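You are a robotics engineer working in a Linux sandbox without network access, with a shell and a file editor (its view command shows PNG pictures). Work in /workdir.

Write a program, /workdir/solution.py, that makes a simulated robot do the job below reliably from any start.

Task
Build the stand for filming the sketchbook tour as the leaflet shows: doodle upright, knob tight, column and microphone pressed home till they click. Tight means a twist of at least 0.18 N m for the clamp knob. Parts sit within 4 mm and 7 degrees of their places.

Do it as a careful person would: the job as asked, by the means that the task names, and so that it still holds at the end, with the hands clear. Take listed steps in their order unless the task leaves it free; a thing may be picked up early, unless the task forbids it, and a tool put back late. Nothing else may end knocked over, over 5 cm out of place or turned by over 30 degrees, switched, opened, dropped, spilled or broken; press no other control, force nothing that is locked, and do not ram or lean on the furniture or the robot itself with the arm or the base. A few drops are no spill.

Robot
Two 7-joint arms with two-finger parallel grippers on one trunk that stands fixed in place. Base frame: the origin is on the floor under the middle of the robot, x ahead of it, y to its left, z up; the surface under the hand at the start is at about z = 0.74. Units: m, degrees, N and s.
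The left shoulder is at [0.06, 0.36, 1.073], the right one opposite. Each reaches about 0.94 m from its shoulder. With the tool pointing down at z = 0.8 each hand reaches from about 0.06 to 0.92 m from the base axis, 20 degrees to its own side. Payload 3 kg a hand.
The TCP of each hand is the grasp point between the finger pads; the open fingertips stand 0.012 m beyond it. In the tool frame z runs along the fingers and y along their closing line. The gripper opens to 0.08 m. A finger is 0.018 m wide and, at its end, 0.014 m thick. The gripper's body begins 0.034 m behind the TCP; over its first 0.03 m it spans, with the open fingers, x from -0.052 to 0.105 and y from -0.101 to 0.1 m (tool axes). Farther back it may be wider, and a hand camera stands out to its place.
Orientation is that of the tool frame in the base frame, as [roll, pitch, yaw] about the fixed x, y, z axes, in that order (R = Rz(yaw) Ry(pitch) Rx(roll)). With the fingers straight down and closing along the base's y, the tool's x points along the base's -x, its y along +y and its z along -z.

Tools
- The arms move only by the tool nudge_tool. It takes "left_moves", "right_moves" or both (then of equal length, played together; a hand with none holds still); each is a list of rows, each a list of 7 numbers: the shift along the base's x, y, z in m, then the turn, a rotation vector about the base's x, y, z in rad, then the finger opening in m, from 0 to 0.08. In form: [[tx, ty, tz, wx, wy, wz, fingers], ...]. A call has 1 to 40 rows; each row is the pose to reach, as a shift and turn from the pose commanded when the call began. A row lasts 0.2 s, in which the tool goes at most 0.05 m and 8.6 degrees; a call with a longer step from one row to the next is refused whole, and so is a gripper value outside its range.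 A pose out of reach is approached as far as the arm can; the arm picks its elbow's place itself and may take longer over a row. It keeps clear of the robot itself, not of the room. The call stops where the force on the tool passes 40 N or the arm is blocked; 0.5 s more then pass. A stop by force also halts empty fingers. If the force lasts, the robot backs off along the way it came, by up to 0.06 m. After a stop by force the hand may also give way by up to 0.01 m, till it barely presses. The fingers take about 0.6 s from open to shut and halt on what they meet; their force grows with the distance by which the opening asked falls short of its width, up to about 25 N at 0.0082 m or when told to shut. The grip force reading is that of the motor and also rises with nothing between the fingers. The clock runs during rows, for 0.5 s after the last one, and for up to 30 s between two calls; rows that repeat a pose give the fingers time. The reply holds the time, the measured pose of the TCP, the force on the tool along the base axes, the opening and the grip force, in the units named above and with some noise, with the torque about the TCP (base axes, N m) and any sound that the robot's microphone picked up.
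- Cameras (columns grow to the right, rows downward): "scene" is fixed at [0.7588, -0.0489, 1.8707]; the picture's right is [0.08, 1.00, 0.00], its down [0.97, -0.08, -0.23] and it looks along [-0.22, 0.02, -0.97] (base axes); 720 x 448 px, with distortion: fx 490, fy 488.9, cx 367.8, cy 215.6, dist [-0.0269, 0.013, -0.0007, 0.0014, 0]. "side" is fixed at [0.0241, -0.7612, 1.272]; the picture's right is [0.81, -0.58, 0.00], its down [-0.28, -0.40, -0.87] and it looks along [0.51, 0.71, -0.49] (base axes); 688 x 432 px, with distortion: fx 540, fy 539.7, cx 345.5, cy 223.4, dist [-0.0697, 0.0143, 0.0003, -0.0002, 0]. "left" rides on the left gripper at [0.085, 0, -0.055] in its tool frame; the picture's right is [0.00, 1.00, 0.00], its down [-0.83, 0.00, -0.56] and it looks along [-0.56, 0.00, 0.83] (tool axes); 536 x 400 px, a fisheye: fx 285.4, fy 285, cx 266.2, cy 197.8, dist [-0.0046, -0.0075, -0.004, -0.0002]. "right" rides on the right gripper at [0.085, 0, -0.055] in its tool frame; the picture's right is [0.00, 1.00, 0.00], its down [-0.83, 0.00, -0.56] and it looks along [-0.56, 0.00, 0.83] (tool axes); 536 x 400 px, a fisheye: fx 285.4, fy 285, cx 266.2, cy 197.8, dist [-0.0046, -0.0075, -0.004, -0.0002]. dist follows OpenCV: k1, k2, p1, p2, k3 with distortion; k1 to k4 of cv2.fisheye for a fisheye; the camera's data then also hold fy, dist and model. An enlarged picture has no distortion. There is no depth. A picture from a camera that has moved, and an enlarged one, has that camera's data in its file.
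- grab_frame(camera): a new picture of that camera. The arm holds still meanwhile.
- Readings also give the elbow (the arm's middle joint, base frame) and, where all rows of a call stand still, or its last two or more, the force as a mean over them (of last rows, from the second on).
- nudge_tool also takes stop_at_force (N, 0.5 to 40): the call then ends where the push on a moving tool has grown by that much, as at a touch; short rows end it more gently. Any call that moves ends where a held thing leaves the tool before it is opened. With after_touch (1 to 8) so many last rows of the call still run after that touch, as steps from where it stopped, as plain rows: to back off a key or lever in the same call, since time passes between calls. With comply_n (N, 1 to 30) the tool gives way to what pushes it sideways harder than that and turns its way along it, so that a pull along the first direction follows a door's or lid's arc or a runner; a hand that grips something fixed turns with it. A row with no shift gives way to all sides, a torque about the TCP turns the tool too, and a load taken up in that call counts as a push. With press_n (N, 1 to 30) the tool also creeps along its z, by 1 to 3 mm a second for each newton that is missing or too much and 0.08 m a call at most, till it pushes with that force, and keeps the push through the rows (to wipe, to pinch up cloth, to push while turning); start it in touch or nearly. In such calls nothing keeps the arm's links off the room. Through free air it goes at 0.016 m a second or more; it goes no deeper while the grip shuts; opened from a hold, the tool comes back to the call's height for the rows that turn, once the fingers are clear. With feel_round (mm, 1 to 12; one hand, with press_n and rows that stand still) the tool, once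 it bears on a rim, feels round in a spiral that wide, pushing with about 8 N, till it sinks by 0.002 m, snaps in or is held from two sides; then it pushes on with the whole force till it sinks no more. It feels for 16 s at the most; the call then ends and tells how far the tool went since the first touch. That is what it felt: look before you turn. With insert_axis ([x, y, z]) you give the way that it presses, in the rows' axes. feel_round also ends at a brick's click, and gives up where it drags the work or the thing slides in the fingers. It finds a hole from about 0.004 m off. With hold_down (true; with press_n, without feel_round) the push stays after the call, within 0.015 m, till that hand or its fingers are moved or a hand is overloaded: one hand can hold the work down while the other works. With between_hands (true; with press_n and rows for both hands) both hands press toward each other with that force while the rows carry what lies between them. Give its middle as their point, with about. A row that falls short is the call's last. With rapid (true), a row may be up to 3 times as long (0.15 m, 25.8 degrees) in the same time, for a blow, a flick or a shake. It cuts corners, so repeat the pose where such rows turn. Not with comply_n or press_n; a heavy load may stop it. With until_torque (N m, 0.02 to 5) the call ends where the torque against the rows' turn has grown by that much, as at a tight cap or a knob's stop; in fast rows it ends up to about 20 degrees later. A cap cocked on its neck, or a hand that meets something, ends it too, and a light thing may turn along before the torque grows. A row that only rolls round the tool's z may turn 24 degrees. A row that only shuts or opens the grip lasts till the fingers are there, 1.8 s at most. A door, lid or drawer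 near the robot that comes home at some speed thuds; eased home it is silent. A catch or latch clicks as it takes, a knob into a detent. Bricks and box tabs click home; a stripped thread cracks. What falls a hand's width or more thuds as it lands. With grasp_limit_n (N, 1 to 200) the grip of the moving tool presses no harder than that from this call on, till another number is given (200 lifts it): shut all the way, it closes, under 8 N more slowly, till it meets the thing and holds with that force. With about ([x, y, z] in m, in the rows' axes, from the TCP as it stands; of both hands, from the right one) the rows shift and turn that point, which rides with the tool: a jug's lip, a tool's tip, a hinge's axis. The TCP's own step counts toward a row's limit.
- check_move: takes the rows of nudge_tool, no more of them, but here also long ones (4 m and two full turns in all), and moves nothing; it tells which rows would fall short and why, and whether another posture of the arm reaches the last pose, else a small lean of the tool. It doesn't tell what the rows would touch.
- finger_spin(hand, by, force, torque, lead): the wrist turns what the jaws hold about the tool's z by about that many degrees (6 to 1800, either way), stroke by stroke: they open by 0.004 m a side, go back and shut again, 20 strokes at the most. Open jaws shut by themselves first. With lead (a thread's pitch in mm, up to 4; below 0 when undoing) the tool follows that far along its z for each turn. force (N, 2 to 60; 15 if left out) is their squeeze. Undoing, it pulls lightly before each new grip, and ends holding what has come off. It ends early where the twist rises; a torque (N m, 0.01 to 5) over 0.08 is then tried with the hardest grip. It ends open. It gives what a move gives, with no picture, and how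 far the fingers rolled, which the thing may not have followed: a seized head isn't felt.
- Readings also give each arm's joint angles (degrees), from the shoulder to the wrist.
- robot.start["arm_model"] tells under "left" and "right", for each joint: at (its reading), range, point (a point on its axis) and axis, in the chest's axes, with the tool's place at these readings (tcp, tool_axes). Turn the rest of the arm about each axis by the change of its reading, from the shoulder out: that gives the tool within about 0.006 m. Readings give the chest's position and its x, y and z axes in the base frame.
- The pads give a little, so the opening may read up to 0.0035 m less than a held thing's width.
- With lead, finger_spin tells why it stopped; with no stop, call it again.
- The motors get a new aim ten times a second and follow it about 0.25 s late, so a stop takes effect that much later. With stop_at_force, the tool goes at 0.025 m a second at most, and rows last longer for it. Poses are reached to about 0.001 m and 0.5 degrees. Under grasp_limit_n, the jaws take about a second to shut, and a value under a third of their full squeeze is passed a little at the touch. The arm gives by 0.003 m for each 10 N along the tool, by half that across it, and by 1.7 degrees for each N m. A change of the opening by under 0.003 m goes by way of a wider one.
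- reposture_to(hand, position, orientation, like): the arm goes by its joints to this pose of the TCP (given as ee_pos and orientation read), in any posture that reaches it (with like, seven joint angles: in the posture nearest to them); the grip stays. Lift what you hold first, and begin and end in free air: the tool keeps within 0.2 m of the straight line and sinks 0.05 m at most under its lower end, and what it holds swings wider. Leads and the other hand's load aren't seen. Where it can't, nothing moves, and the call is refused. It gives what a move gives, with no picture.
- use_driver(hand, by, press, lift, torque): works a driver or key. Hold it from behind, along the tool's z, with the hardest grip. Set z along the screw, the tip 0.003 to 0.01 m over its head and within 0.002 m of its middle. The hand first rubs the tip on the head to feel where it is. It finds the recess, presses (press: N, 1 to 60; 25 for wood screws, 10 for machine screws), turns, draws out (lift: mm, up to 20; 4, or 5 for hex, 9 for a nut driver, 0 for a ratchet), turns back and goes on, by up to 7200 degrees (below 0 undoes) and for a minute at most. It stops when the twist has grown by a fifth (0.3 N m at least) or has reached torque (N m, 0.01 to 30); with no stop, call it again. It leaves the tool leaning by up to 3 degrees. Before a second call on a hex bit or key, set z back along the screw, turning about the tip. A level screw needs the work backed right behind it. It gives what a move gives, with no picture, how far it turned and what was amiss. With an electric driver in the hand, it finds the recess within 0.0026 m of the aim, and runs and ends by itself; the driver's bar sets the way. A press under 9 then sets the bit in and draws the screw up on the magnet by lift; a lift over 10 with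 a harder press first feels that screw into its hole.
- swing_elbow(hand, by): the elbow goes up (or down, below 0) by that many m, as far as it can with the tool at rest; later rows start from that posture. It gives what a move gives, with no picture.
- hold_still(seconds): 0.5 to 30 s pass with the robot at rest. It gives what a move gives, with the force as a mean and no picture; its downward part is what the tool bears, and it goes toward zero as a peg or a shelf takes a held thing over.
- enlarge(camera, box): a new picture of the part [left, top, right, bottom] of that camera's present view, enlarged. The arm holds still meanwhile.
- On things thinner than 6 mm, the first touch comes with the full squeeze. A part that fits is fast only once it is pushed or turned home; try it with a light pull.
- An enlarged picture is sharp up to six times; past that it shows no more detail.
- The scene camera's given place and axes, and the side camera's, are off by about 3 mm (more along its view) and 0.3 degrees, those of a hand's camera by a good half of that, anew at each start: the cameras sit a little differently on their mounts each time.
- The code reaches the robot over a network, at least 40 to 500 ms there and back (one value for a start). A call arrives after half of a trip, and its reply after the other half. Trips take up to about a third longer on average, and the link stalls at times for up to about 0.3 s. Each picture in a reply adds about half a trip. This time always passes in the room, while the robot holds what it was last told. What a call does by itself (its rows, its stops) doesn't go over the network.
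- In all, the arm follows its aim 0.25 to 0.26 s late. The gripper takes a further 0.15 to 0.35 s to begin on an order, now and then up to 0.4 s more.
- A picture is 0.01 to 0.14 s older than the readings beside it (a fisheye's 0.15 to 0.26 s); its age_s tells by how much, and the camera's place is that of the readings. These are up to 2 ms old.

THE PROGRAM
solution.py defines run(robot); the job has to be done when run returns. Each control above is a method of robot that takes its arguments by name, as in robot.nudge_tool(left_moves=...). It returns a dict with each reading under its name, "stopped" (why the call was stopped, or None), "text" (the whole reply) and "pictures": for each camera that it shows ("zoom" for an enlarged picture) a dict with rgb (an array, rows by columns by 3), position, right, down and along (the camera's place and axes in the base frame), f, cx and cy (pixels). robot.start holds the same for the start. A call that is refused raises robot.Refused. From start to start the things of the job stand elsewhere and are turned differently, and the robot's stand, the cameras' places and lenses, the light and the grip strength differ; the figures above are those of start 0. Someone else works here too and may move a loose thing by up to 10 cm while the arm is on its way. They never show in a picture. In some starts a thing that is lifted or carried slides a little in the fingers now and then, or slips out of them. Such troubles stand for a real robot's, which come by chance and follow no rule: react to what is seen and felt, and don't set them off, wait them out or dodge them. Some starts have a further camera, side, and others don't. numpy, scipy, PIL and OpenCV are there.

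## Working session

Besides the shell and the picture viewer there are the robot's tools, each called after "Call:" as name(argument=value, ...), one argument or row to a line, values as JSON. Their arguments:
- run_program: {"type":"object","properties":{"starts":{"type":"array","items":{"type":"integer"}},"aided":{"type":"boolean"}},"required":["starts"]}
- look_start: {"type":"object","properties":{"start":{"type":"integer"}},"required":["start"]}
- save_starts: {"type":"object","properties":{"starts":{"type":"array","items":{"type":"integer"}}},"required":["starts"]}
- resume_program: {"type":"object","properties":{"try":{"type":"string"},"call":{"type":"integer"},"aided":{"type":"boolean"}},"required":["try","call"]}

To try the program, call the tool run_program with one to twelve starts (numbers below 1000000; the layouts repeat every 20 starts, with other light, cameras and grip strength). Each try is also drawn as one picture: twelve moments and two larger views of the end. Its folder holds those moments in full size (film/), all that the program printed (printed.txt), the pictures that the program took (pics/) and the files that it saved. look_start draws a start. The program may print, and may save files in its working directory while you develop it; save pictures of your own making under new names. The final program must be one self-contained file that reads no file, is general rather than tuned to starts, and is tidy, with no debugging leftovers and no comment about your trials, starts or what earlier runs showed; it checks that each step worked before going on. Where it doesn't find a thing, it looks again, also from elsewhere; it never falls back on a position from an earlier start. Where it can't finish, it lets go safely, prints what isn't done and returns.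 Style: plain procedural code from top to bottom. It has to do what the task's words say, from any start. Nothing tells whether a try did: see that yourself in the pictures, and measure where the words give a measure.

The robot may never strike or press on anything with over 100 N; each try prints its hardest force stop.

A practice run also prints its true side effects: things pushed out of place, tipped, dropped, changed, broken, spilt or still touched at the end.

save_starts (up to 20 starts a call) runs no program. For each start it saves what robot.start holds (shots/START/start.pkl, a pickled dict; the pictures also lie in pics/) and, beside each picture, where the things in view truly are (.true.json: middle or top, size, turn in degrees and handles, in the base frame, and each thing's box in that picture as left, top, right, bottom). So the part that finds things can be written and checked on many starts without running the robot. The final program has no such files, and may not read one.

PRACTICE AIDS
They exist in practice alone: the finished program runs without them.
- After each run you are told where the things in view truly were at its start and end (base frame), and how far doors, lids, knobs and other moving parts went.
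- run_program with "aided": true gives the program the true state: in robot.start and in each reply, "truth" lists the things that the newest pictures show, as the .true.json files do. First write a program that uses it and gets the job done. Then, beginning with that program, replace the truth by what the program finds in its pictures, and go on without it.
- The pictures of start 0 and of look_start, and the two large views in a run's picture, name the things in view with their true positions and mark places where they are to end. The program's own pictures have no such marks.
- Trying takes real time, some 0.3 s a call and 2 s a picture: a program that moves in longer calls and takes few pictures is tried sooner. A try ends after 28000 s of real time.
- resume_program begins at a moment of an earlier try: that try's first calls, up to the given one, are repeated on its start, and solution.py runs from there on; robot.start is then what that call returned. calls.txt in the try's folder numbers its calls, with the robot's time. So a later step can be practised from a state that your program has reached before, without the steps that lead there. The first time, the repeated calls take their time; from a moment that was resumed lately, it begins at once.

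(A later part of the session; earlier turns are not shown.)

```bash
cd /workdir; cat dev/p3_robot.py
```

```text
# ---------------------------------------------------------------- the arms

HANDS = {'left': 1, 'right': -1}
DOWN = np.diag([-1.0, 1.0, -1.0, 1.0])
WIDE = 0.08
HOVER = 0.075


class Setback(Exception):
    """A step did not work out and has to be taken up again."""


def call(job, control, **arguments):
    try:
        reply = getattr(job.robot, control)(**arguments)
    except job.robot.Refused as refusal:
        raise Setback('the robot refused a call: %s' % refusal)
    job.readings.update(reply)
    job.sounds += ' %s' % reply.get('heard', '')
    return reply


def tool(job, hand):
    T = np.eye(4)
    T[:3, :3] = Rotation.from_euler('xyz', job.readings[hand + '_orientation'], degrees=True).as_matrix()
    T[:3, 3] = job.readings[hand + '_ee_pos']
    return T


def tool_pose(place, yaw, lean=(0, 0)):
    """The tool pointing down, turned by a yaw and then leant by a level rotation vector (degrees)."""
    return pose(place, (lean[0], lean[1], 0)) @ pose(turn=(0, 0, yaw)) @ DOWN


def lean_of(T):
    return np.degrees(np.arccos(np.clip(-T[2, 2], -1, 1)))


def heading(hand, T):
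    return np.degrees(np.arctan2(T[1, 3] - 0.36 * HANDS[hand], T[0, 3] - 0.06))


def unfold(hand, T):
    """Place, yaw and lean of a tool pose as six numbers, the yaw counted within the wrist's range."""
    lean = unit(np.cross(T[:3, 2], UP)) * lean_of(T)
    upright = pose(turn=-lean) @ T @ DOWN
    middle = heading(hand, T) - 45 * HANDS[hand]
    yaw = middle + (np.degrees(np.arctan2(upright[1, 0], upright[0, 0])) - middle + 180) % 360 - 180
    return np.array([*T[:3, 3], yaw, *lean[:2]])


def backed(T, by):
    return shifted(T, -by * T[:3, 2])


def joint_frames(arm, angles):
    """Points and axes of the joints and the pose of the tool at these joint angles (rad), in the base frame."""
    T, points, axes = arm['chest'], [], []
    for point, axis, turn in zip(arm['point'], arm['axis'], angles - arm['at']):
        points.append(T[:3, :3] @ point + T[:3, 3])
        axes.append(T[:3, :3] @ axis)
        hinge = np.eye(4)
        hinge[:3, :3] = cv2.Rodrigues(axis * turn)[0]
        hinge[:3, 3] = point - hinge[:3, :3] @ point
        T = T @ hinge
    return np.array(points), np.array(axes), T @ arm['tool']


def posture(job, hand, T):
    """Joint angles (rad) with the elbow up that reach a tool pose, or None."""
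    arm = job.arms[hand]
    easy = np.radians([-HANDS[hand] * heading(hand, T), 20, 0, 100, 0, 60,
                       HANDS[hand] * (unfold(hand, T)[3] - heading(hand, T))])
    angles = easy
    for count in range(45):
        points, axes, now = joint_frames(arm, angles)
        error = np.concatenate([T[:3, 3] - now[:3, 3], 0.3 * turn_between(now, T)])
        if count > 6 and np.linalg.norm(error) < 0.5 * MM:
            return angles
        slope = np.vstack([np.cross(axes, now[:3, 3] - points).T, 0.3 * axes.T])
        pull = (easy - angles) * [0.1, 0, 0.2, 0, 0.1, 0, 0] * (count < 6)
        step = pull + slope.T @ np.linalg.solve(slope @ slope.T + 1e-4 * np.eye(6), error - slope @ pull)
        angles = np.clip(angles + step / max(1, abs(step).max() / 0.5), *arm['limits'])
    return None


def read_arm(start, hand):
    model = start['arm_model'][hand]
    chest, end = pose(start['chest position']), pose(model['tcp'])
    chest[:3, :3], end[:3, :3] = np.transpose(start['chest axes']), np.transpose(model['tool_axes'])
    limits = np.array(model['range']).T + [[8], [-8]]
    limits[0, 3] = 34
    return dict(chest=chest, tool=end, point=np.array(model['point']), axis=unit(np.array(model['axis'])),
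                at=np.radians(model['at']), limits=np.radians(limits))


def between(hand, start, end, step, turn):
    """Tool poses from start to end, at most a step (m) and a turn (degrees) apart."""
    a, b = unfold(hand, start), unfold(hand, end)
    count = max(distance(start, end) / step, (abs(b[3] - a[3]) + 0.7 * np.linalg.norm(b[4:] - a[4:])) / turn,
                np.linalg.norm(b[4:] - a[4:]) / turn)
    return [tool_pose(c[:3], c[3], c[4:]) for c in np.linspace(a, b, int(count) + 2)[1:]]


def rows_through(job, hand, poses):
    now, last, rows = tool(job, hand), np.zeros(3), []
    for T in poses:
        turn = turn_between(now, T)
        last = turn - 2 * np.pi * unit(turn) if np.linalg.norm(turn - last) > np.pi else turn
        rows.append([*map(float, T[:3, 3] - now[:3, 3]), *map(float, last), float(job.opening[hand])])
    return rows


def check_held(job):
    """Notes it if the held part has left the fingers."""
    held = job.held
    if held and job.readings[held.hand + '_opening'] < held.width - 7 * MM:
        job.held = None
        job.last_seen[held.name] = carry(tool(job, held.hand) @ held.grip, MODELS[held.name]['middle'])
        raise Setback('the %s slipped out of the fingers' % held.name)


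def play(job, hand, poses, **options):
    """Takes the tool through poses, one for each row. Tells why it was stopped, if it was."""
    while poses:
        now = tool(job, hand)
        count = next((k for k, T in enumerate(poses) if k == 40 or degrees_between(now, T) > 165), len(poses))
        reply = call(job, 'nudge_tool', **{hand + '_moves': rows_through(job, hand, poses[:count])}, **options)
        check_held(job)
        if reply['stopped']:
            return reply['stopped']
        poses = poses[count:]
    return None


def arrived(job, hand, end, shift, angle):
    return distance(tool(job, hand), end) < shift and degrees_between(tool(job, hand), end) < angle


def move(job, hand, *ends):
    """Moves through free air by way of some poses."""
    for way in (ends, ends[-1:]):
        poses = [tool(job, hand)]
        for end in way:
            poses += between(hand, poses[-1], end, 0.03 if job.held else 0.04, 7)
        stopped = play(job, hand, poses[1:] + poses[-1:] * 2)
        if stopped:
            raise Setback('the %s arm was stopped: %s' % (hand, stopped))
        if arrived(job, hand, ends[-1], 6 * MM, 2):
            return
    raise Setback('the %s arm fell short' % hand)


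def feel(job, hand, end, force=6, step=4 * MM):
    """Moves finely until the tool is at a pose or touches something. Tells whether it touched."""
    poses = between(hand, tool(job, hand), end, step, 2)
    return play(job, hand, poses + poses[-1:], stop_at_force=force, comply_n=30) is not None


def settle(job, hand, end):
    """Goes to a pose close by as exactly as the arm can."""
    for _ in range(3):
        if feel(job, hand, end):
            raise Setback('the %s hand met something' % hand)
        if arrived(job, hand, end, 0.6 * MM, 0.5):
            break


def set_fingers(job, hand, opening):
    job.opening[hand] = opening
    call(job, 'nudge_tool', **{hand + '_moves': rows_through(job, hand, [tool(job, hand)] * 3)})


# ---------------------------------------------------------------- keeping clear

def gripper_boxes(opening):
    """Middles and half sizes of boxes round the gripper, in the tool frame; those behind the fingers with room to spare."""
    half = opening / MM / 2
    spans = [(-25, 25, -105, 105, -50, -31), (-33, 33, -105, 105, -112, -50), (-55, -25, -19, 19, -85, -39),
             (72, 113, -19, 19, -86, -44), (52, 75, -10, 10, -92, -62), (30, 52, -10, 10, -102, -72),
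             (-48, 48, -48, 48, -175, -105), (-92, -45, -36, 36, -160, -108)]
    for x, inner, outer, low, high in [(8.8, 0, 14.5, -5, 12.3), (10, 4, 20, -14, -5), (10.5, 7, 26, -34, -14)]:
        spans += [(-x, x, half + inner, half + outer, low, high), (-x, x, -half - outer, -half - inner, low, high)]
    spans = np.array(spans).reshape(-1, 3, 2) * MM
    return spans.mean(2), (spans[..., 1] - spans[..., 0]) / 2


def box_gap(job, T, middles, halves, points, table=True, far=25 * MM):
    """The least gap between boxes that ride on a pose and the table or some points, up to a far one."""
    centres, extents = carry(T, middles), halves @ abs(T[:3, :3]).T
    low, high = (centres - extents).min(0), (centres + extents).max(0)
    gap = min(far, low[2] - job.table) if table else far
    near = points[points[:, 2] > low[2] - far]
    near = carry(inverse(T), near[((near > low - far) & (near < high + far)).all(1)]).T
    if near.size:
        x, y, z = (abs(near[k] - middles[:, k, None]) - halves[:, k, None] for k in range(3))
        gap = min(gap, np.maximum(np.maximum(x, y), z).min())
    return gap


def hand_gap(job, T, opening, points):
    return box_gap(job, T, *gripper_boxes(opening), points)


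def part_gap(job, name, T, points):
    return box_gap(job, T, MODELS[name]['middle'][None], MODELS[name]['half'][None], points)


def arm_fits(job, hand, T, points):
    """Whether the arm reaches a tool pose with its wrist and forearm clear."""
    angles = posture(job, hand, T)
    if angles is None:
        return False
    joints = joint_frames(job.arms[hand], angles)[0]
    spine = np.concatenate([np.linspace(joints[3], joints[5], 7), np.linspace(joints[5], backed(T, 0.207)[:3, 3], 3)])
    near = points[points[:, 2] > spine[:, 2].min() - 0.075]
    return spine[:, 2].min() > job.table + 0.08 and np.linalg.norm(near[:, None] - spine, axis=2).min(initial=1) > 0.075


def obstacles(job, without=()):
    clouds = [carry(T, MODELS[name]['shell']) for name, T in job.where.items() if name not in without]
    return np.concatenate(clouds + [job.clutter])


def way_gap(job, T, opening, points):
    gap = hand_gap(job, T, opening, points)
    return min(gap, part_gap(job, job.held.name, T @ job.held.grip, points)) if job.held else gap


def routes(start, end):
    """Ways from one tool pose to another, from straight to high and drawn in."""
    yield [end]
    for pull in (0, 0.06, 0.14):
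        for rise in (0, 0.04, 0.08, 0.13, 0.2):
            height = max(start[2, 3], end[2, 3]) + rise
            raised = [shifted(T, (-pull * (T[0, 3] > 0.45), 0, height - T[2, 3])) for T in (start, end)]
            yield raised + [end]


def travel(job, hand, end):
    """Takes the hand, with what it holds, to a pose by a way that is clear and in reach."""
    for other in HANDS:
        if other != hand:
            park(job, other)
    job.parked.discard(hand)
    go_round(job, hand, end)


def go_round(job, hand, end):
    start, points = tool(job, hand), obstacles(job)
    opening = max(job.opening[hand], job.readings[hand + '_opening'])
    gaps = [way_gap(job, T, opening, points) - MM for T in (start, end)]
    clear = []
    for route in routes(start, end):
        poses = [T for a, b in zip([start] + route, route) for T in between(hand, a, b, 0.02, 10)]
        needs = [min(20 * MM, *(gap + 0.25 * distance(T, stop) for gap, stop in zip(gaps, (start, end))))
                 for T in poses]
        if all(way_gap(job, T, opening, points) >= need for T, need in zip(poses, needs)):
            if all(arm_fits(job, hand, T, points) for T in poses[2::4]):
                clear.append(route)
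                if in_reach(job, hand, poses):
                    return move(job, hand, *route)
                if len(clear) == 3:
                    break
    if not clear:
        raise Setback('there is no clear way for the %s arm' % hand)
    reset_posture(job, hand, end)
    move(job, hand, end)


def in_reach(job, hand, poses):
    poses = poses[::-1 - len(poses) // 20][::-1]
    reply = call(job, 'check_move', **{hand + '_moves': rows_through(job, hand, poses)})
    return 'fall short' not in reply['text']


def reset_posture(job, hand, end):
    """Goes to a pose by the joints, with the elbow up."""
    orientation = Rotation.from_matrix(end[:3, :3]).as_euler('xyz', degrees=True)
    call(job, 'reposture_to', hand=hand, position=end[:3, 3].tolist(), orientation=orientation.tolist(),
         like=np.degrees(posture(job, hand, end)).tolist())
    check_held(job)


def park(job, hand):
    if hand not in job.parked:
        go_round(job, hand, tool_pose((0.27, 0.62 * HANDS[hand], 1.1), 30 * HANDS[hand]))
        job.parked.add(hand)
```

```bash
cd /workdir; cat dev/p4_find.py
```

```text
# ---------------------------------------------------------------- finding things

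CAMERA = pose((0.085, 0, -0.055)) @ pose(turn=(0, -34.16, 0)) @ pose(turn=(0, 0, 90))
BASE_BLUE = np.array([94.0, 125.0, 136.0])
TABLE_AREA = (0.24, -0.72), (0.98, 0.56)
PARTS = ['battery', 'rest', 'book', 'column', 'long spacer', 'ring light', 'short spacer', 'arm', 'knob',
         'microphone', 'camera']
SURE = 0.35
FINE = (3, 2, 1.5, 1, 0.7, 0.5, 0.5)
RAISED = {'book': 11 * MM, 'column': 7 * MM}
AROUND = np.vstack([np.eye(3), -np.eye(3)])


def middle_of(name, T):
    return carry(T, MODELS[name]['middle'])


def outline_points(name, T, margin=0.0):
    points = carry(T, MODELS[name]['shell'][::20])
    return points + margin * unit(points - points.mean(0))


def level_at(job, points):
    """Height of the surface under some points."""
    level = np.full(np.shape(points)[:-1], job.table)
    for name, top in [('left board', 6), ('right board', 6), ('base', 14.3)]:
        if name in job.where:
            inside = (abs(carry(inverse(job.where[name]), points)[..., :2]) < MODELS[name]['half'][:2]).all(-1)
            level = np.where(inside, job.table + top * MM, level)
    return level


def blockers(job):
    found = [(MODELS[name], T) for name, T in job.where.items() if 'board' not in name]
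    if job.held:
        found.append((MODELS[job.held.name], tool(job, job.held.hand) @ job.held.grip))
    return found


def hand_view(job, hand, points):
    """An enlarged picture of some points from a hand's camera."""
    lens = job.robot.start['pictures'][hand]
    height, width = lens['rgb'].shape[:2]
    local = carry(inverse(tool(job, hand) @ CAMERA), points)
    angle = np.minimum(np.arctan2(np.linalg.norm(local[:, :2], axis=1), local[:, 2]), 0.8)
    pixels = [lens['cx'], lens['cy']] + lens['f'] * angle[:, None] * unit(local[:, :2])
    half = np.clip(np.ptp(pixels, axis=0).max() / 2 + 14, 50, 170)
    middle = np.clip((pixels.min(0) + pixels.max(0)) / 2, half, [width - 1 - half, height - 1 - half])
    picture = call(job, 'enlarge', camera=hand, box=[int(n) for n in (*(middle - half), *(middle + half))])
    view = make_view(picture['pictures']['zoom'], hand, job.gain[hand])
    view['T'] = view['T'] @ job.mount[hand]
    view['blockers'] = blockers(job) + [(gripper_model(job.readings[hand + '_opening']), tool(job, hand))]
    return view


def scene_view(job):
    """The whole picture of the scene camera, put together from enlarged parts, with both hands out of the way."""
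    for hand in HANDS:
        park(job, hand)
    height, width = job.robot.start['pictures']['scene']['rgb'].shape[:2]
    tiles = []
    for row in range(3):
        for column in range(3):
            left, top = column * (width - 12) // 3, row * (height - 8) // 3
            box = [left, top, left + (width - 12) // 3 + 12, top + (height - 8) // 3 + 8]
            tiles.append(call(job, 'enlarge', camera='scene', box=box)['pictures']['zoom'])
    picture = stitch(tiles)
    view = make_view(picture, 'scene', table_gain(make_view(picture, 'scene'), job.table))
    view['T'] = view['T'] @ job.mount['scene']
    view['blockers'] = [(MODELS[name], job.where[name]) for name in job.fitted[1:]]
    return view


def aim(point, reach, yaw, pitch):
    """The tool pose whose camera looks at a point from so far; at pitch -34 it looks straight down."""
    T = pose(turn=(0, 0, yaw)) @ pose(turn=(0, -pitch, 0)) @ DOWN
    return shifted(T, point - carry(T @ CAMERA, (0, 0, reach)))


def view_from(job, hand, poses, points):
    """A view of some points from the first of the tool poses that is clear and in reach, or None."""
    things = obstacles(job)
    for T in poses:
        if hand_gap(job, T, WIDE, things) > 20 * MM and arm_fits(job, hand, T, things):
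            job.opening[hand] = WIDE
            travel(job, hand, T)
            return hand_view(job, hand, points)
    return None


def views_round(job, hand, points, reach, sides):
    """Views of some points from several sides (yaw, pitch), as far as the arm gets there."""
    side, middle = HANDS[hand], (points.min(0) + points.max(0)) / 2
    for yaw, pitch in sides:
        poses = [aim(middle, reach + further, side * yaw * share, pitch + more)
                 for more in (0, 10, 20) for share in (1, 0.6) for further in (0, 0.04, 0.1)]
        view = view_from(job, hand, poses, points)
        if view:
            yield view


def calibrate(job, hand):
    """Learns from views of the base how a hand's camera sits on its mount and how it tints."""
    model, base = MODELS['base'], job.where['base']
    views = list(views_round(job, hand, outline_points('base', base), 0.24, [(30, -30), (-60, -10), (0, 5), (65, -12)]))
    if len(views) > 2:
        skin, colours, _ = visible_skin(views[0], model, base)
        gain = BASE_BLUE / np.median(sample(views[0]['rgb'], project(views[0], skin[colours == 'blue'])), axis=0)
        views = [dict(view, rgb=view['rgb'] * np.float32(gain), slopes={}) for view in views]
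        T, mount = fit_with_camera(views, model, base, (20, 20, 10, 0.01, 0.01, 5))
        scores = [agreement([dict(view, T=view['T'] @ mount)], model, T) for view in views]
        if min(scores) > SURE and np.mean(scores) > 0.55:
            job.where['base'], job.table = T, T[2, 3]
            job.mount[hand], job.gain[hand] = job.mount[hand] @ mount, job.gain[hand] * gain
            return
    raise Setback('the %s camera does not make out the base' % hand)


def overlaps(job, name, T):
    """Whether a thing in this pose would be inside one that is already known."""
    mine = carry(T, MODELS[name]['shell'][::5])[:, :2]
    for other, place in job.where.items():
        if other != name and other in PARTS:
            theirs = cKDTree(carry(place, MODELS[other]['shell'])[:, :2])
            if np.mean(theirs.query(mine, distance_upper_bound=3 * MM)[0] < 1) > 0.45:
                return True
    return False


def find_clutter(job, view):
    """Points round any large coloured heap, such as a cloth, that belongs to no known thing."""
    rgb, shown, grid = floor_plan(view, (0.2, -0.95), (1.1, 0.7), job.table + 0.03, 5 * MM)
    heap = np.uint8(shown & (likeness(tones(rgb) * [1, 1, 0] + [0, 0, 4.5], 'yellow') > 0.2))
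    heap = cv2.morphologyEx(cv2.morphologyEx(heap, cv2.MORPH_CLOSE, np.ones((3, 3))), cv2.MORPH_OPEN, np.ones((9, 9)))
    depth = cv2.distanceTransform(heap, cv2.DIST_L2, 3) * 5 * MM
    job.clutter = grid[depth > 0] + np.minimum(2.5 * depth[depth > 0], 0.085)[:, None] * UP


def spot(job, view, name, area=TABLE_AREA, least=0.2, fallen=False):
    """Looks for a thing in the scene camera's view and notes where it seems to be. Tells whether it was seen."""
    level = job.table + (2 * MM + RAISED.get(name, 0) if name in PARTS else 0)
    for score, T in sightings(view, name, ways_to_lie(name, fallen), *area, level, 7):
        if score > least and not (name in PARTS and overlaps(job, name, T)):
            job.where[name] = T if name in PARTS else levelled(T)
            return True
    return False


def survey(job):
    """Finds the base, calibrates the cameras on it, and finds everything else in the scene camera's picture."""
    view = scene_view(job)
    if not spot(job, view, 'base', least=0.1):
        raise Setback('the base is not to be seen')
    seen = job.where['base']
    x, y = seen[:2, 3]
    areas = {'leaflet': ((x + 0.17, y - 0.3), (x + 0.45, y + 0.3)),
             'left board': ((x - 0.2, y + 0.2), (x + 0.2, y + 0.45)),
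             'right board': ((x - 0.2, y - 0.45), (x + 0.2, y - 0.2))}
    find_clutter(job, view)
    spot(job, view, 'leaflet', areas['leaflet'], 0)
    for hand in HANDS:
        calibrate(job, hand)
    seen = fit([view], MODELS['base'], seen, (20, 20, 1, 0.02, 0.02, 1), (3, 3, 2, 2, 1.5, 1.5))
    correction = inverse(view['T']) @ job.where['base'] @ inverse(seen) @ view['T']
    job.mount['scene'], view['T'] = job.mount['scene'] @ correction, view['T'] @ correction
    for name, area in areas.items():
        spot(job, view, name, area, 0)
    for name in sorted(PARTS, key=lambda name: name == 'long spacer'):
        spot(job, view, name)
    feet = [carry(T, MODELS[name]['shell']) for name, T in job.where.items() if name != 'leaflet']
    job.table_top = cv2.convexHull(np.float32(np.concatenate(feet)[:, :2]))


def move_stand(job, T):
    """Notes that the base, with all that is on it, stands in another pose."""
    change = T @ inverse(job.where['base'])
    for name in job.fitted:
        job.where[name] = change @ job.where[name]


def measure_stand(job, hand):
    """Measures where the base stands, from two sides."""
    base = job.where['base']
    views = list(views_round(job, hand, outline_points('base', base), 0.24, [(45, -15), (-45, -15)]))
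    if views:
        score, T = best_fit(views, 'base', [base], (8, 8, 0.1, 0.02, 0.02, 4))
        if score > SURE + 0.1:
            return move_stand(job, T)
    raise Setback('the base is not where it was')


def take_stock(job):
    """Looks from above for things that are no longer where they were."""
    view = scene_view(job)
    find_clutter(job, view)
    base = job.where['base']
    score = agreement([view], MODELS['base'], base, 1.5 * MM)
    if score < 0.4 and spot(job, view, 'base', (base[:2, 3] - 0.13, base[:2, 3] + 0.13), score + 0.1):
        found, job.where['base'] = job.where['base'], base
        move_stand(job, found)
    for name in PARTS:
        if name not in job.fitted:
            score = 0
            if name in job.where:
                score = best_fit([view], name, [job.where[name]], (2, 2, 1, 1, 1, 2), (2, 1.5))[0]
            if score < SURE:
                spot(job, view, name, least=max(0.2, score + 0.15), fallen=True)


def best_fit(views, name, starts, spread, reaches=(8, 6, 5, 4, 3, 2, 1.5, 1, 0.7, 0.5), axes=np.eye(3)):
    """Score and pose of the best fit from several starts."""
    if name == 'knob':
        starts = [start @ pose(turn=(0, 0, yaw)) for start in starts for yaw in (0, 13, -13)]
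    fits = [fit(views, MODELS[name], start, spread, reaches, axes) for start in starts]
    return max(((agreement(views, MODELS[name], T), T) for T in fits), key=lambda entry: entry[0])


def jostled(name, T, steps, axes=np.eye(3)):
    """T after each of some shifts and turns (three mm, three degrees) along and about the axes."""
    about = middle_of(name, T)
    return [nudged(T, np.concatenate([axes @ step[:3] * MM, axes @ np.radians(step[3:])]), about) for step in steps]


def doodle_upright(views, T):
    """The book's pose, or that half a turn on: the one with the blue sky toward +x and the sand toward -x."""
    sky = np.array([(x, y, 6.5) for x in np.linspace(12, 19, 6) for y in np.linspace(-26, 26, 20)]) * MM
    blueness = 0
    for view in views:
        tone = [tones(sample(view['rgb'], project(view, carry(T, sky * [side, 1, 1])))) for side in (1, -1)]
        blueness += np.median(tone[0][:, 1] - tone[0][:, 0]) - np.median(tone[1][:, 1] - tone[1][:, 0])
    return T if blueness > 0 else T @ pose(turn=(0, 0, 180))


def accept(job, views, name, T):
    """Notes a part's pose if every view bears it out. Tells whether they do."""
    if min(agreement([view], MODELS[name], T) for view in views) < SURE:
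        return False
    job.where[name] = doodle_upright(views, T) if name == 'book' else T
    return True


def recognise(job, views, name):
    """Fits a part that lies about where it is thought to be. Tells whether it is there."""
    T, spread = job.where[name], (10, 10, 5, 8, 8, 20)
    best = best_fit(views, name, jostled(name, T, [(0, 0, dz, 0, 0, 0) for dz in (0, -4, 5, 11)]), spread)
    if best[0] < 0.65:
        tilts = [(0, 0, 6, a, b, 0) for a, b in [(14, 0), (-14, 0), (0, 14), (0, -14)]]
        starts = [start for T in (T, best[1]) for start in jostled(name, T, tilts, T[:3, :3])]
        best = max(best, best_fit(views, name, starts, spread), key=lambda entry: entry[0])
    return accept(job, views, name, best[1])


def nearer_hand(place):
    return 'left' if place[1] > 0 else 'right'


def look_round(job, name, place):
    """Searches for a part round a place with a hand's camera. Tells whether it was found."""
    place = np.array([*place[:2], level_at(job, place)])
    for hand in sorted(HANDS, key=lambda hand: -HANDS[hand] * place[1]):
        views, found = [], []
        for view in views_round(job, hand, place + 0.13 * AROUND * [1, 1, 0], 0.2, [(0, -25), (-60, 0), (60, 0)]):
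            views.append(view)
            if len(views) == 1:
                found = sightings(view, name, ways_to_lie(name, True), place[:2] - 0.11, place[:2] + 0.11, place[2], 8)
                found = [T for score, T in found if score > 0.12 and not overlaps(job, name, T)]
                if not found:
                    return False
                continue
            starts = [start for T in found for start in jostled(name, T, [(0, 0, dz, 0, 0, 0) for dz in (0, 9)])]
            if accept(job, [views[0], view], name, best_fit([views[0], view], name, starts, (10, 10, 8, 12, 12, 20))[1]):
                return True
        if views:
            return False
    return False


def find_again(job, name):
    """Searches for a part where it seems to be, where it was lost, and then all over the table."""
    places = [job.last_seen[name]] if name in job.last_seen else []
    if name in job.where:
        places.insert(0, middle_of(name, job.where[name]))
        hand, points = nearer_hand(places[0]), outline_points(name, job.where[name], 20 * MM)
        views = list(views_round(job, hand, points, 0.17, [(-50, 0), (50, 0)]))
        if len(views) > 1 and recognise(job, views, name):
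            return
    grid = [np.array([x, y, job.table]) for x in (0.38, 0.56, 0.74) for y in np.arange(-0.62, 0.5, 0.18)]
    first = places[-1] if places else job.where['base'][:3, 3]
    for place in places + sorted(grid, key=lambda place: np.linalg.norm(place[:2] - first[:2])):
        if look_round(job, name, place):
            return
    raise Setback('the %s is nowhere to be seen' % name)


def refresh_neighbours(job, view, name):
    """Refits the things round a part, so that the fingers can be kept off them."""
    middle = middle_of(name, job.where[name])
    for other, T in job.where.items():
        near = np.linalg.norm(outline_points(other, T) - middle, axis=1).min() < MODELS[name]['radius'] + 0.05
        if near and other != name and other not in job.fitted:
            spread = (4, 4, 0.1, 0.05, 0.05, 2) if other not in PARTS else (4, 4, 3, 2, 2, 8)
            score, found = best_fit([view], other, [T], spread)
            if score > SURE and alike(other, found, T, 20 * MM, 15):
                job.where[other] = found


def check_grip(job):
    """Measures how the held part sits in the fingers, where it may have slid."""
    held = job.held
    now = tool(job, held.hand)
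    view = hand_view(job, held.hand, outline_points(held.name, now @ held.grip, 6 * MM))
    score, found = best_fit([view], held.name, [now @ held.grip], (0.4, 0.2, 0.4, 0.3, 1, 0.3), FINE, now[:3, :3])
    slides = [(0, 0)] if score > 0.65 else [(0, 0), (6, 0), (-6, 0), (0, 6)]
    starts = [now @ pose((x * MM, 0, z * MM), (0, turn, 0)) @ held.grip for x, z in slides for turn in (0, 12, -12)]
    slid_score, slid = best_fit([view], held.name, starts, (3, 0.3, 3, 0.4, 5, 0.4), axes=now[:3, :3])
    if slid_score > score + 0.05:
        score, found = slid_score, slid
    if score < SURE:
        raise Setback('the %s is not to be made out in the fingers' % held.name)
    held.grip = inverse(now) @ found
```

```bash
cd /workdir; cat dev/p5_plan.py
```

```text
# ---------------------------------------------------------------- choosing how to hold a part

# What a part sits on, its place there (mm), and the height above its place at which it meets the stand (mm).
SEATS = {
    'battery': ('base', (55.2, -62.1, 16.3), 5.5),
    'rest': ('base', (-30, 0, 14.3), 8),
    'book': ('rest', (0, 0, 17.2), 3.5),
    'column': ('base', (70.7, 0, 17.4), 26.3),
    'long spacer': ('column', (0, 0, 30.2), 149.1),
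    'ring light': ('column', (0, 0, 90.2), 89.1),
    'short spacer': ('column', (0, 0, 112.2), 67.1),
    'arm': ('column', (0, 0, 147.2), 32.1),
    'knob': ('column', (0, 0, 169.2), 10.1),
    'microphone': ('arm', (-48, 0, 10), 6.8),
    'camera': ('arm', (-100.3, 0, -6), 16),
}
SLEEVES = ('long spacer', 'ring light', 'short spacer', 'arm')
SAGGING = ('ring light', 'arm')

# Middle of a hold (mm), direction in which the fingers close (degrees from x), width (mm),
# how far the TCP may stay short of the middle (mm, the first is best), and what speaks against the hold.
HOLDS = {
    'battery': [((x, 0, 10), 90, 30, (11.5, 14), abs(x) / 12) for x in (0, 12, 20)] + [((0, 0, 10), 0, 64, (11.5, 14), 2)],
    'rest': [((0, y, 4), 0, 58, (10, 12, 15), y / 10) for y in (0, 14)] + [((0, 35.7, 14), 0, 58.4, (4, 9), 2.5)],
    'book': [((0, y, 1), 0, 49, (5.5, 8.8, 12), abs(y) / 10) for y in (0, 12, -12)],
    'column': [((0, 0, z), 90, 16, (3, 6, 8), abs(z - 90) / 25) for z in (90, 105, 75, 115, 60, 150, 156)],
    'long spacer': [((0, 0, z), 90, 26, (0, 4, 8), 0.3 * k) for k, z in enumerate((50, 55, 40, 30))],
    'ring light': [((x, 0, 5.5), 90, 16, (8.5, 11), 0.3 * k) for k, x in enumerate((-38, -28))]
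    + [((-100 + 42 * np.cos(a), 42 * np.sin(a), 7.4), np.degrees(a), 16, (6.5, 9), 2.5)
       for a in np.radians([45, -45, 90, -90])],
    'short spacer': [((0, 0, z), 90, 26, (0, 4, 8), 0.3 * k) for k, z in enumerate((30, 25, 17.5))],
    'arm': [((x, 0, 4.8), 90, 21.6, (9.2, 11.5), 0.5 * k) for k, x in enumerate((-50, -34, -62, -26))]
    + [((-100, 0, 2.5), 90, 65.6, (11.3,), 3)],
    'knob': [((0, 0, 11), 90, 31, (3.7, 6.5), 0)],
    'microphone': [((0, 0, 28.5), 90, 21.2, (3.7, 7), 0)],
    'camera': [((0, 0, 24), 90, 56, (6, 10), 0), ((0, 0, 24), 0, 40, (6, 10), 0.5)],
}


def seat(job, name):
    parent, place, _ = SEATS[name]
    return job.where[parent] @ pose(np.array(place) * MM)


def equals(name, T):
    """The poses that are as good as T; the book has a way up."""
    return [T] if name == 'book' else twins(name, T)


def grips(name):
    """All ways to hold a part: what speaks against each, the tool's pose in the part's frame, and the width."""
    found = []
    for middle, across, width, shorts, cost in HOLDS[name]:
        site = pose(np.array(middle) * MM, (0, 0, across - 90))
        for pitch in [quarter + more for quarter in range(0, 360, 90) for more in (-30, -15, -7.5, 0, 7.5, 15, 30, 45)]:
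            for flip in (0, 180):
                T = site @ pose(turn=(0, pitch, 0)) @ DOWN @ pose(turn=(0, 0, flip))
                collar_hidden = name in ('ring light', 'arm') and inverse(T)[0, 3] < 0
                found += [(cost + 0.8 * k + (pitch % 90 != 0) + 4 * collar_hidden, backed(T, short * MM), width * MM)
                          for k, short in enumerate(shorts)]
    return [np.array(column) for column in zip(*found)]


def strain(hand, poses, steepest):
    """How awkward each of many tool poses is for an arm."""
    lean = np.degrees(np.arccos(np.clip(-poses[..., 2, 2], -1, 1)))
    wrist = poses[..., :2, 3] - 0.207 * poses[..., :2, 2] - (0.06, 0.36 * HANDS[hand])
    yaw = np.arctan2(-poses[..., 1, 0] - poses[..., 0, 1], poses[..., 1, 1] - poses[..., 0, 0])
    twist = (np.degrees(yaw - np.arctan2(wrist[..., 1], wrist[..., 0])) + 40 * HANDS[hand] + 180) % 360 - 180
    reach = np.linalg.norm(wrist, axis=-1)
    cost = (lean / 32) ** 2 + (twist / 140) ** 4 + (twist / 200) ** 2 + (reach / 0.76) ** 6
    return np.where((lean < steepest) & (reach < 0.81), cost, np.inf)


def fall_for(name, hold):
    """How far over its place a sleeve has to be let go, for the hand to stay clear of the column."""
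    middles, halves = gripper_boxes(0.04)
    lines = [(0, 0, 179.3), (3, 0, 179.3), (-3, 0, 179.3), (8, 8, 168), (8, -8, 168), (-8, 8, 168), (-8, -8, 168)]
    depths = np.arange(0, 90, 1.5)
    points = (np.array(lines)[:, None] - depths[:, None] * UP - SEATS[name][1]) * MM
    inside = (abs(carry(inverse(hold), points)[:, :, None] - middles[:6]) < halves[:6] + 1.2 * MM).all(3).any((0, 2))
    return (depths[inside].max() + 1.5) * MM if inside.any() else 0.0


def crowding(job, poses, opening, exact, rough):
    """What speaks against some tool poses for their nearness to things; infinite if one would touch."""
    boxes, least = gripper_boxes(opening), 12 * MM
    for T in poses:
        least = min(least, box_gap(job, T, *boxes, rough, False, 12 * MM))
        if least < 2 * MM or box_gap(job, T, *boxes, exact, True, 2 * MM) < 0.9 * MM:
            return np.inf
    return (12 - least / MM) ** 2 / 25


def rate_pick(job, hand, T, width, exact, rough):
    """The cost of taking a part with this tool pose, and the opening for it."""
    for extra, room in [(0, 14 * MM), (1, 8 * MM)]:
        opening = min(WIDE, width + room)
        cost = crowding(job, [backed(T, by) for by in (0, 0.02, 0.045, HOVER)], opening, exact, rough)
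        if cost < np.inf and all(arm_fits(job, hand, backed(T, by), rough) for by in (0, HOVER)):
            return cost + extra + 3 * job.shunned.count(sign_of(hand, T)), opening
    return np.inf, None


def rate_place(job, hand, T, width, exact, rough, rise):
    """The cost of letting go of a part with this tool pose, coming from so far above."""
    stops = [T, shifted(T, rise * UP), backed(T, 0.02), backed(T, 0.04)]
    cost = crowding(job, stops, min(WIDE, width + 7 * MM), exact, rough)
    if cost < np.inf and all(arm_fits(job, hand, stop, rough) for stop in stops[:2]):
        return cost + 3 * job.shunned.count(sign_of(hand, T)), None
    return np.inf, None


def cheapest(costs, rate, bound):
    """Cost, number and detail of the best option under a bound, rating no more of them than needed."""
    best = np.inf, None, None
    for k in np.argsort(costs):
        if costs[k] >= min(bound, best[0]):
            break
        extra, detail = rate(k)
        if costs[k] + extra < min(bound, best[0]):
            best = costs[k] + extra, k, detail
    return best


def rolled(poses, degrees):
    """Tool poses tipped about the TCP, so that one finger stands higher than the other."""
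    out = poses.copy()
    axes = unit(np.cross(poses[..., :3, 1], UP)).reshape(-1, 3)
    turns = Rotation.from_rotvec(axes * np.radians(degrees)).as_matrix().reshape(poses.shape[:-2] + (3, 3))
    out[..., :3, :3] = turns @ poses[..., :3, :3]
    return out


def surroundings(job, name, poses):
    """Points on the well known and on the roughly known things near some poses of a part."""
    known = [other for other in job.where if other in job.fitted or 'board' in other]
    clouds = [np.concatenate([carry(job.where[other], MODELS[other]['shell']) for other in known]),
              obstacles(job, known + [name])]
    tree = cKDTree(np.array(poses)[:, :2, 3])
    return [points[tree.query(points[:, :2])[0] < reach] for points, reach in zip(clouds, (0.33, 0.5))]


def plan_move(job, name, goals, onto_stand, like=None):
    """The easiest hand and grip that take a part from where it lies to one of some poses, or None.

    With like, only that plan's hand and grips that are turned about as its are weighed."""
    start = job.where[name]
    exact, rough = surroundings(job, name, [start])
    at_pick = np.concatenate([exact, carry(start, MODELS[name]['shell'])]), rough
    at_place = surroundings(job, name, goals)
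    costs, holds, widths = grips(name)
    ends = np.array([T for goal in goals for T in equals(name, goal)])
    picks, places = np.array(equals(name, start)) @ holds[:, None], ends @ holds[:, None]
    rolls = np.array([0, 8, -8, 15, -15] if name == 'column' else [0, 7, -7])
    roll_costs = np.repeat(abs(rolls) / 5, picks.shape[1])
    picks = np.concatenate([rolled(picks, roll) for roll in rolls], axis=1)
    if like:
        roll_costs = np.where(np.einsum('ijkl,kl->ij', picks[..., :3, :3], like.pick[:3, :3]) > 2.8, roll_costs, np.inf)
    falls = np.zeros(places.shape[:2])
    if onto_stand and name in SLEEVES:
        for k, twin in np.argwhere((places[..., 2, 2] < 0.05) & np.isfinite(roll_costs + costs[:, None]).any(1)[:, None]):
            same = np.flatnonzero(ends[:twin, 2, 2] * ends[twin, 2, 2] > 0)
            falls[k, twin] = falls[k, same[0]] if len(same) else fall_for(name, inverse(goals[0]) @ places[k, twin])
    places[..., 2, 3] += falls
    rise = (SEATS[name][2] + 15) * MM if onto_stand else 0.03
    choices = []
    for hand in [like.hand] if like else HANDS:
        pick_costs = strain(hand, picks, 92) + roll_costs
        place_costs = strain(hand, places, 3 if onto_stand and name == 'knob' else 92) + falls / (5 * MM)
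        least = costs + pick_costs.min(1) + place_costs.min(1)
        choices += [(least[k], k, hand, pick_costs[k], place_costs[k]) for k in np.flatnonzero(least < np.inf)]
    best, bound = None, 22
    for least, k, hand, pick_costs, place_costs in sorted(choices, key=lambda choice: choice[0]):
        if least >= bound:
            break
        place_cost, j, _ = cheapest(
            place_costs, lambda j: rate_place(job, hand, places[k, j], widths[k], *at_place, rise - falls[k, j]),
            bound - costs[k] - pick_costs.min())
        pick_cost, i, opening = cheapest(
            pick_costs, lambda i: rate_pick(job, hand, picks[k, i], widths[k], *at_pick), bound - costs[k] - place_cost)
        if pick_cost < np.inf:
            bound = costs[k] + pick_cost + place_cost
            goal = goals[j * len(goals) // len(ends)]
            best = SimpleNamespace(name=name, hand=hand, grip=inverse(ends[j] @ holds[k]) @ goal, width=widths[k],
                                   pick=picks[k, i], opening=opening, goal=goal, onto_stand=onto_stand,
                                   fall=falls[k, j], cost=bound)
    return best


def sign_of(hand, T):
    """A coarse name for a tool pose, by which one that failed is known again."""
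    return hand, *np.rint(T[:3, 3] / 0.02), *np.rint(2 * T[:3, 0])


def free_places(job, name, turn, apart=0.0):
    """Poses, so far apart from the stand, in which a part that is turned so has room: the best for each of some yaws."""
    things = obstacles(job, [name])
    stand = job.where['base'][:3, 3]
    spots = np.array([(x, y, 0) for x in np.arange(0.36, 0.72, 0.02) for y in np.arange(-0.6, 0.55, 0.02)
                      if cv2.pointPolygonTest(job.table_top, (x, y), True) > 0.03])
    spots[:, 2] = level_at(job, spots)
    trees = {z: cKDTree(things[things[:, 2] > z + 2 * MM, :2]) for z in set(spots[:, 2])}
    places = []
    for yaw in range(0, 360 if any(turn) else PERIOD[name] or 1, 45):
        T = pose(turn=(0, 0, yaw)) @ resting(name, turn)
        feet = spots[:, None] + carry(T, MODELS[name]['shell'][::1 + len(MODELS[name]['shell']) // 60])
        room = np.zeros(len(spots))
        for z, tree in trees.items():
            room[spots[:, 2] == z] = tree.query(feet[spots[:, 2] == z, :, :2], distance_upper_bound=0.2)[0].min(1)
        away = np.linalg.norm(spots[:, :2] - stand[:2], axis=1)
        room *= (level_at(job, feet) == spots[:, 2:]).all(1) & (spots[:, 2] < job.table + 0.01) & (away > apart)
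        merit = np.minimum(room, 0.07) - 0.15 * abs(spots[:, 0] - 0.5) - 0.05 * abs(away - 0.3)
        if room.max() > 12 * MM:
            places.append(shifted(T, spots[np.argmax(np.where(room > 12 * MM, merit, -1))]))
    return places


def turns_to_rest_in(name):
    return TUMBLES[name] if name == 'column' else [(0, 0, 0)] + TUMBLES[name]


def imagined(job, where, fitted=()):
    """A copy of the job in which some parts are elsewhere."""
    return SimpleNamespace(**{**vars(job), 'where': {**job.where, **where}, 'fitted': [*job.fitted, *fitted]})


def pick_cost(job, name):
    """How hard it is to take a part at all, up to a limit."""
    start = job.where[name]
    exact, rough = surroundings(job, name, [start])
    costs, holds, widths = grips(name)
    picks = np.array(equals(name, start)) @ holds[:, None]
    found = 12
    for hand in HANDS:
        def rate(k):
            hold, twin = divmod(k, picks.shape[1])
            return rate_pick(job, hand, picks[hold, twin], widths[hold], exact, rough)
        found = min(found, cheapest((costs[:, None] + strain(hand, picks, 92)).ravel(), rate, found)[0])
    return found


def plan_clearing(job):
    """A move that takes a part out of the way before the growing stand keeps the hands from it, or None."""
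    later = job
    for name in PARTS:
        if name in job.fitted:
            continue
        if name in job.where and name not in job.cleared and pick_cost(later, name) > pick_cost(job, name) + 4:
            places = free_places(job, name, (0, 0, 0), 0.22)
            plan = plan_move(job, name, places, False) if places else None
            if plan:
                job.cleared.append(name)
                return plan
        later = imagined(later, {name: seat(later, name)}, [name])
    return None


def plan_fitting(job, name):
    """The next move of a part: to its place, or where that is hard, to a spot from which it is easier."""
    best = plan_move(job, name, [seat(job, name)], True)
    bound = best.cost - 4 if best else np.inf
    for turn in turns_to_rest_in(name):
        places = free_places(job, name, turn) if bound > 5 else []
        first = plan_move(job, name, places, False) if places else None
        if first:
            then = plan_move(imagined(job, {name: first.goal}), name, [seat(job, name)], True)
            cost = 0.5 * first.cost + (then.cost if then else 30 - 20 * first.goal[2, 2])
            if cost < bound:
                best, bound = first, cost
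        if best and not any(turn):
            break
    if best is None:
        raise Setback('no grip takes the %s toward its place' % name)
    return best
```

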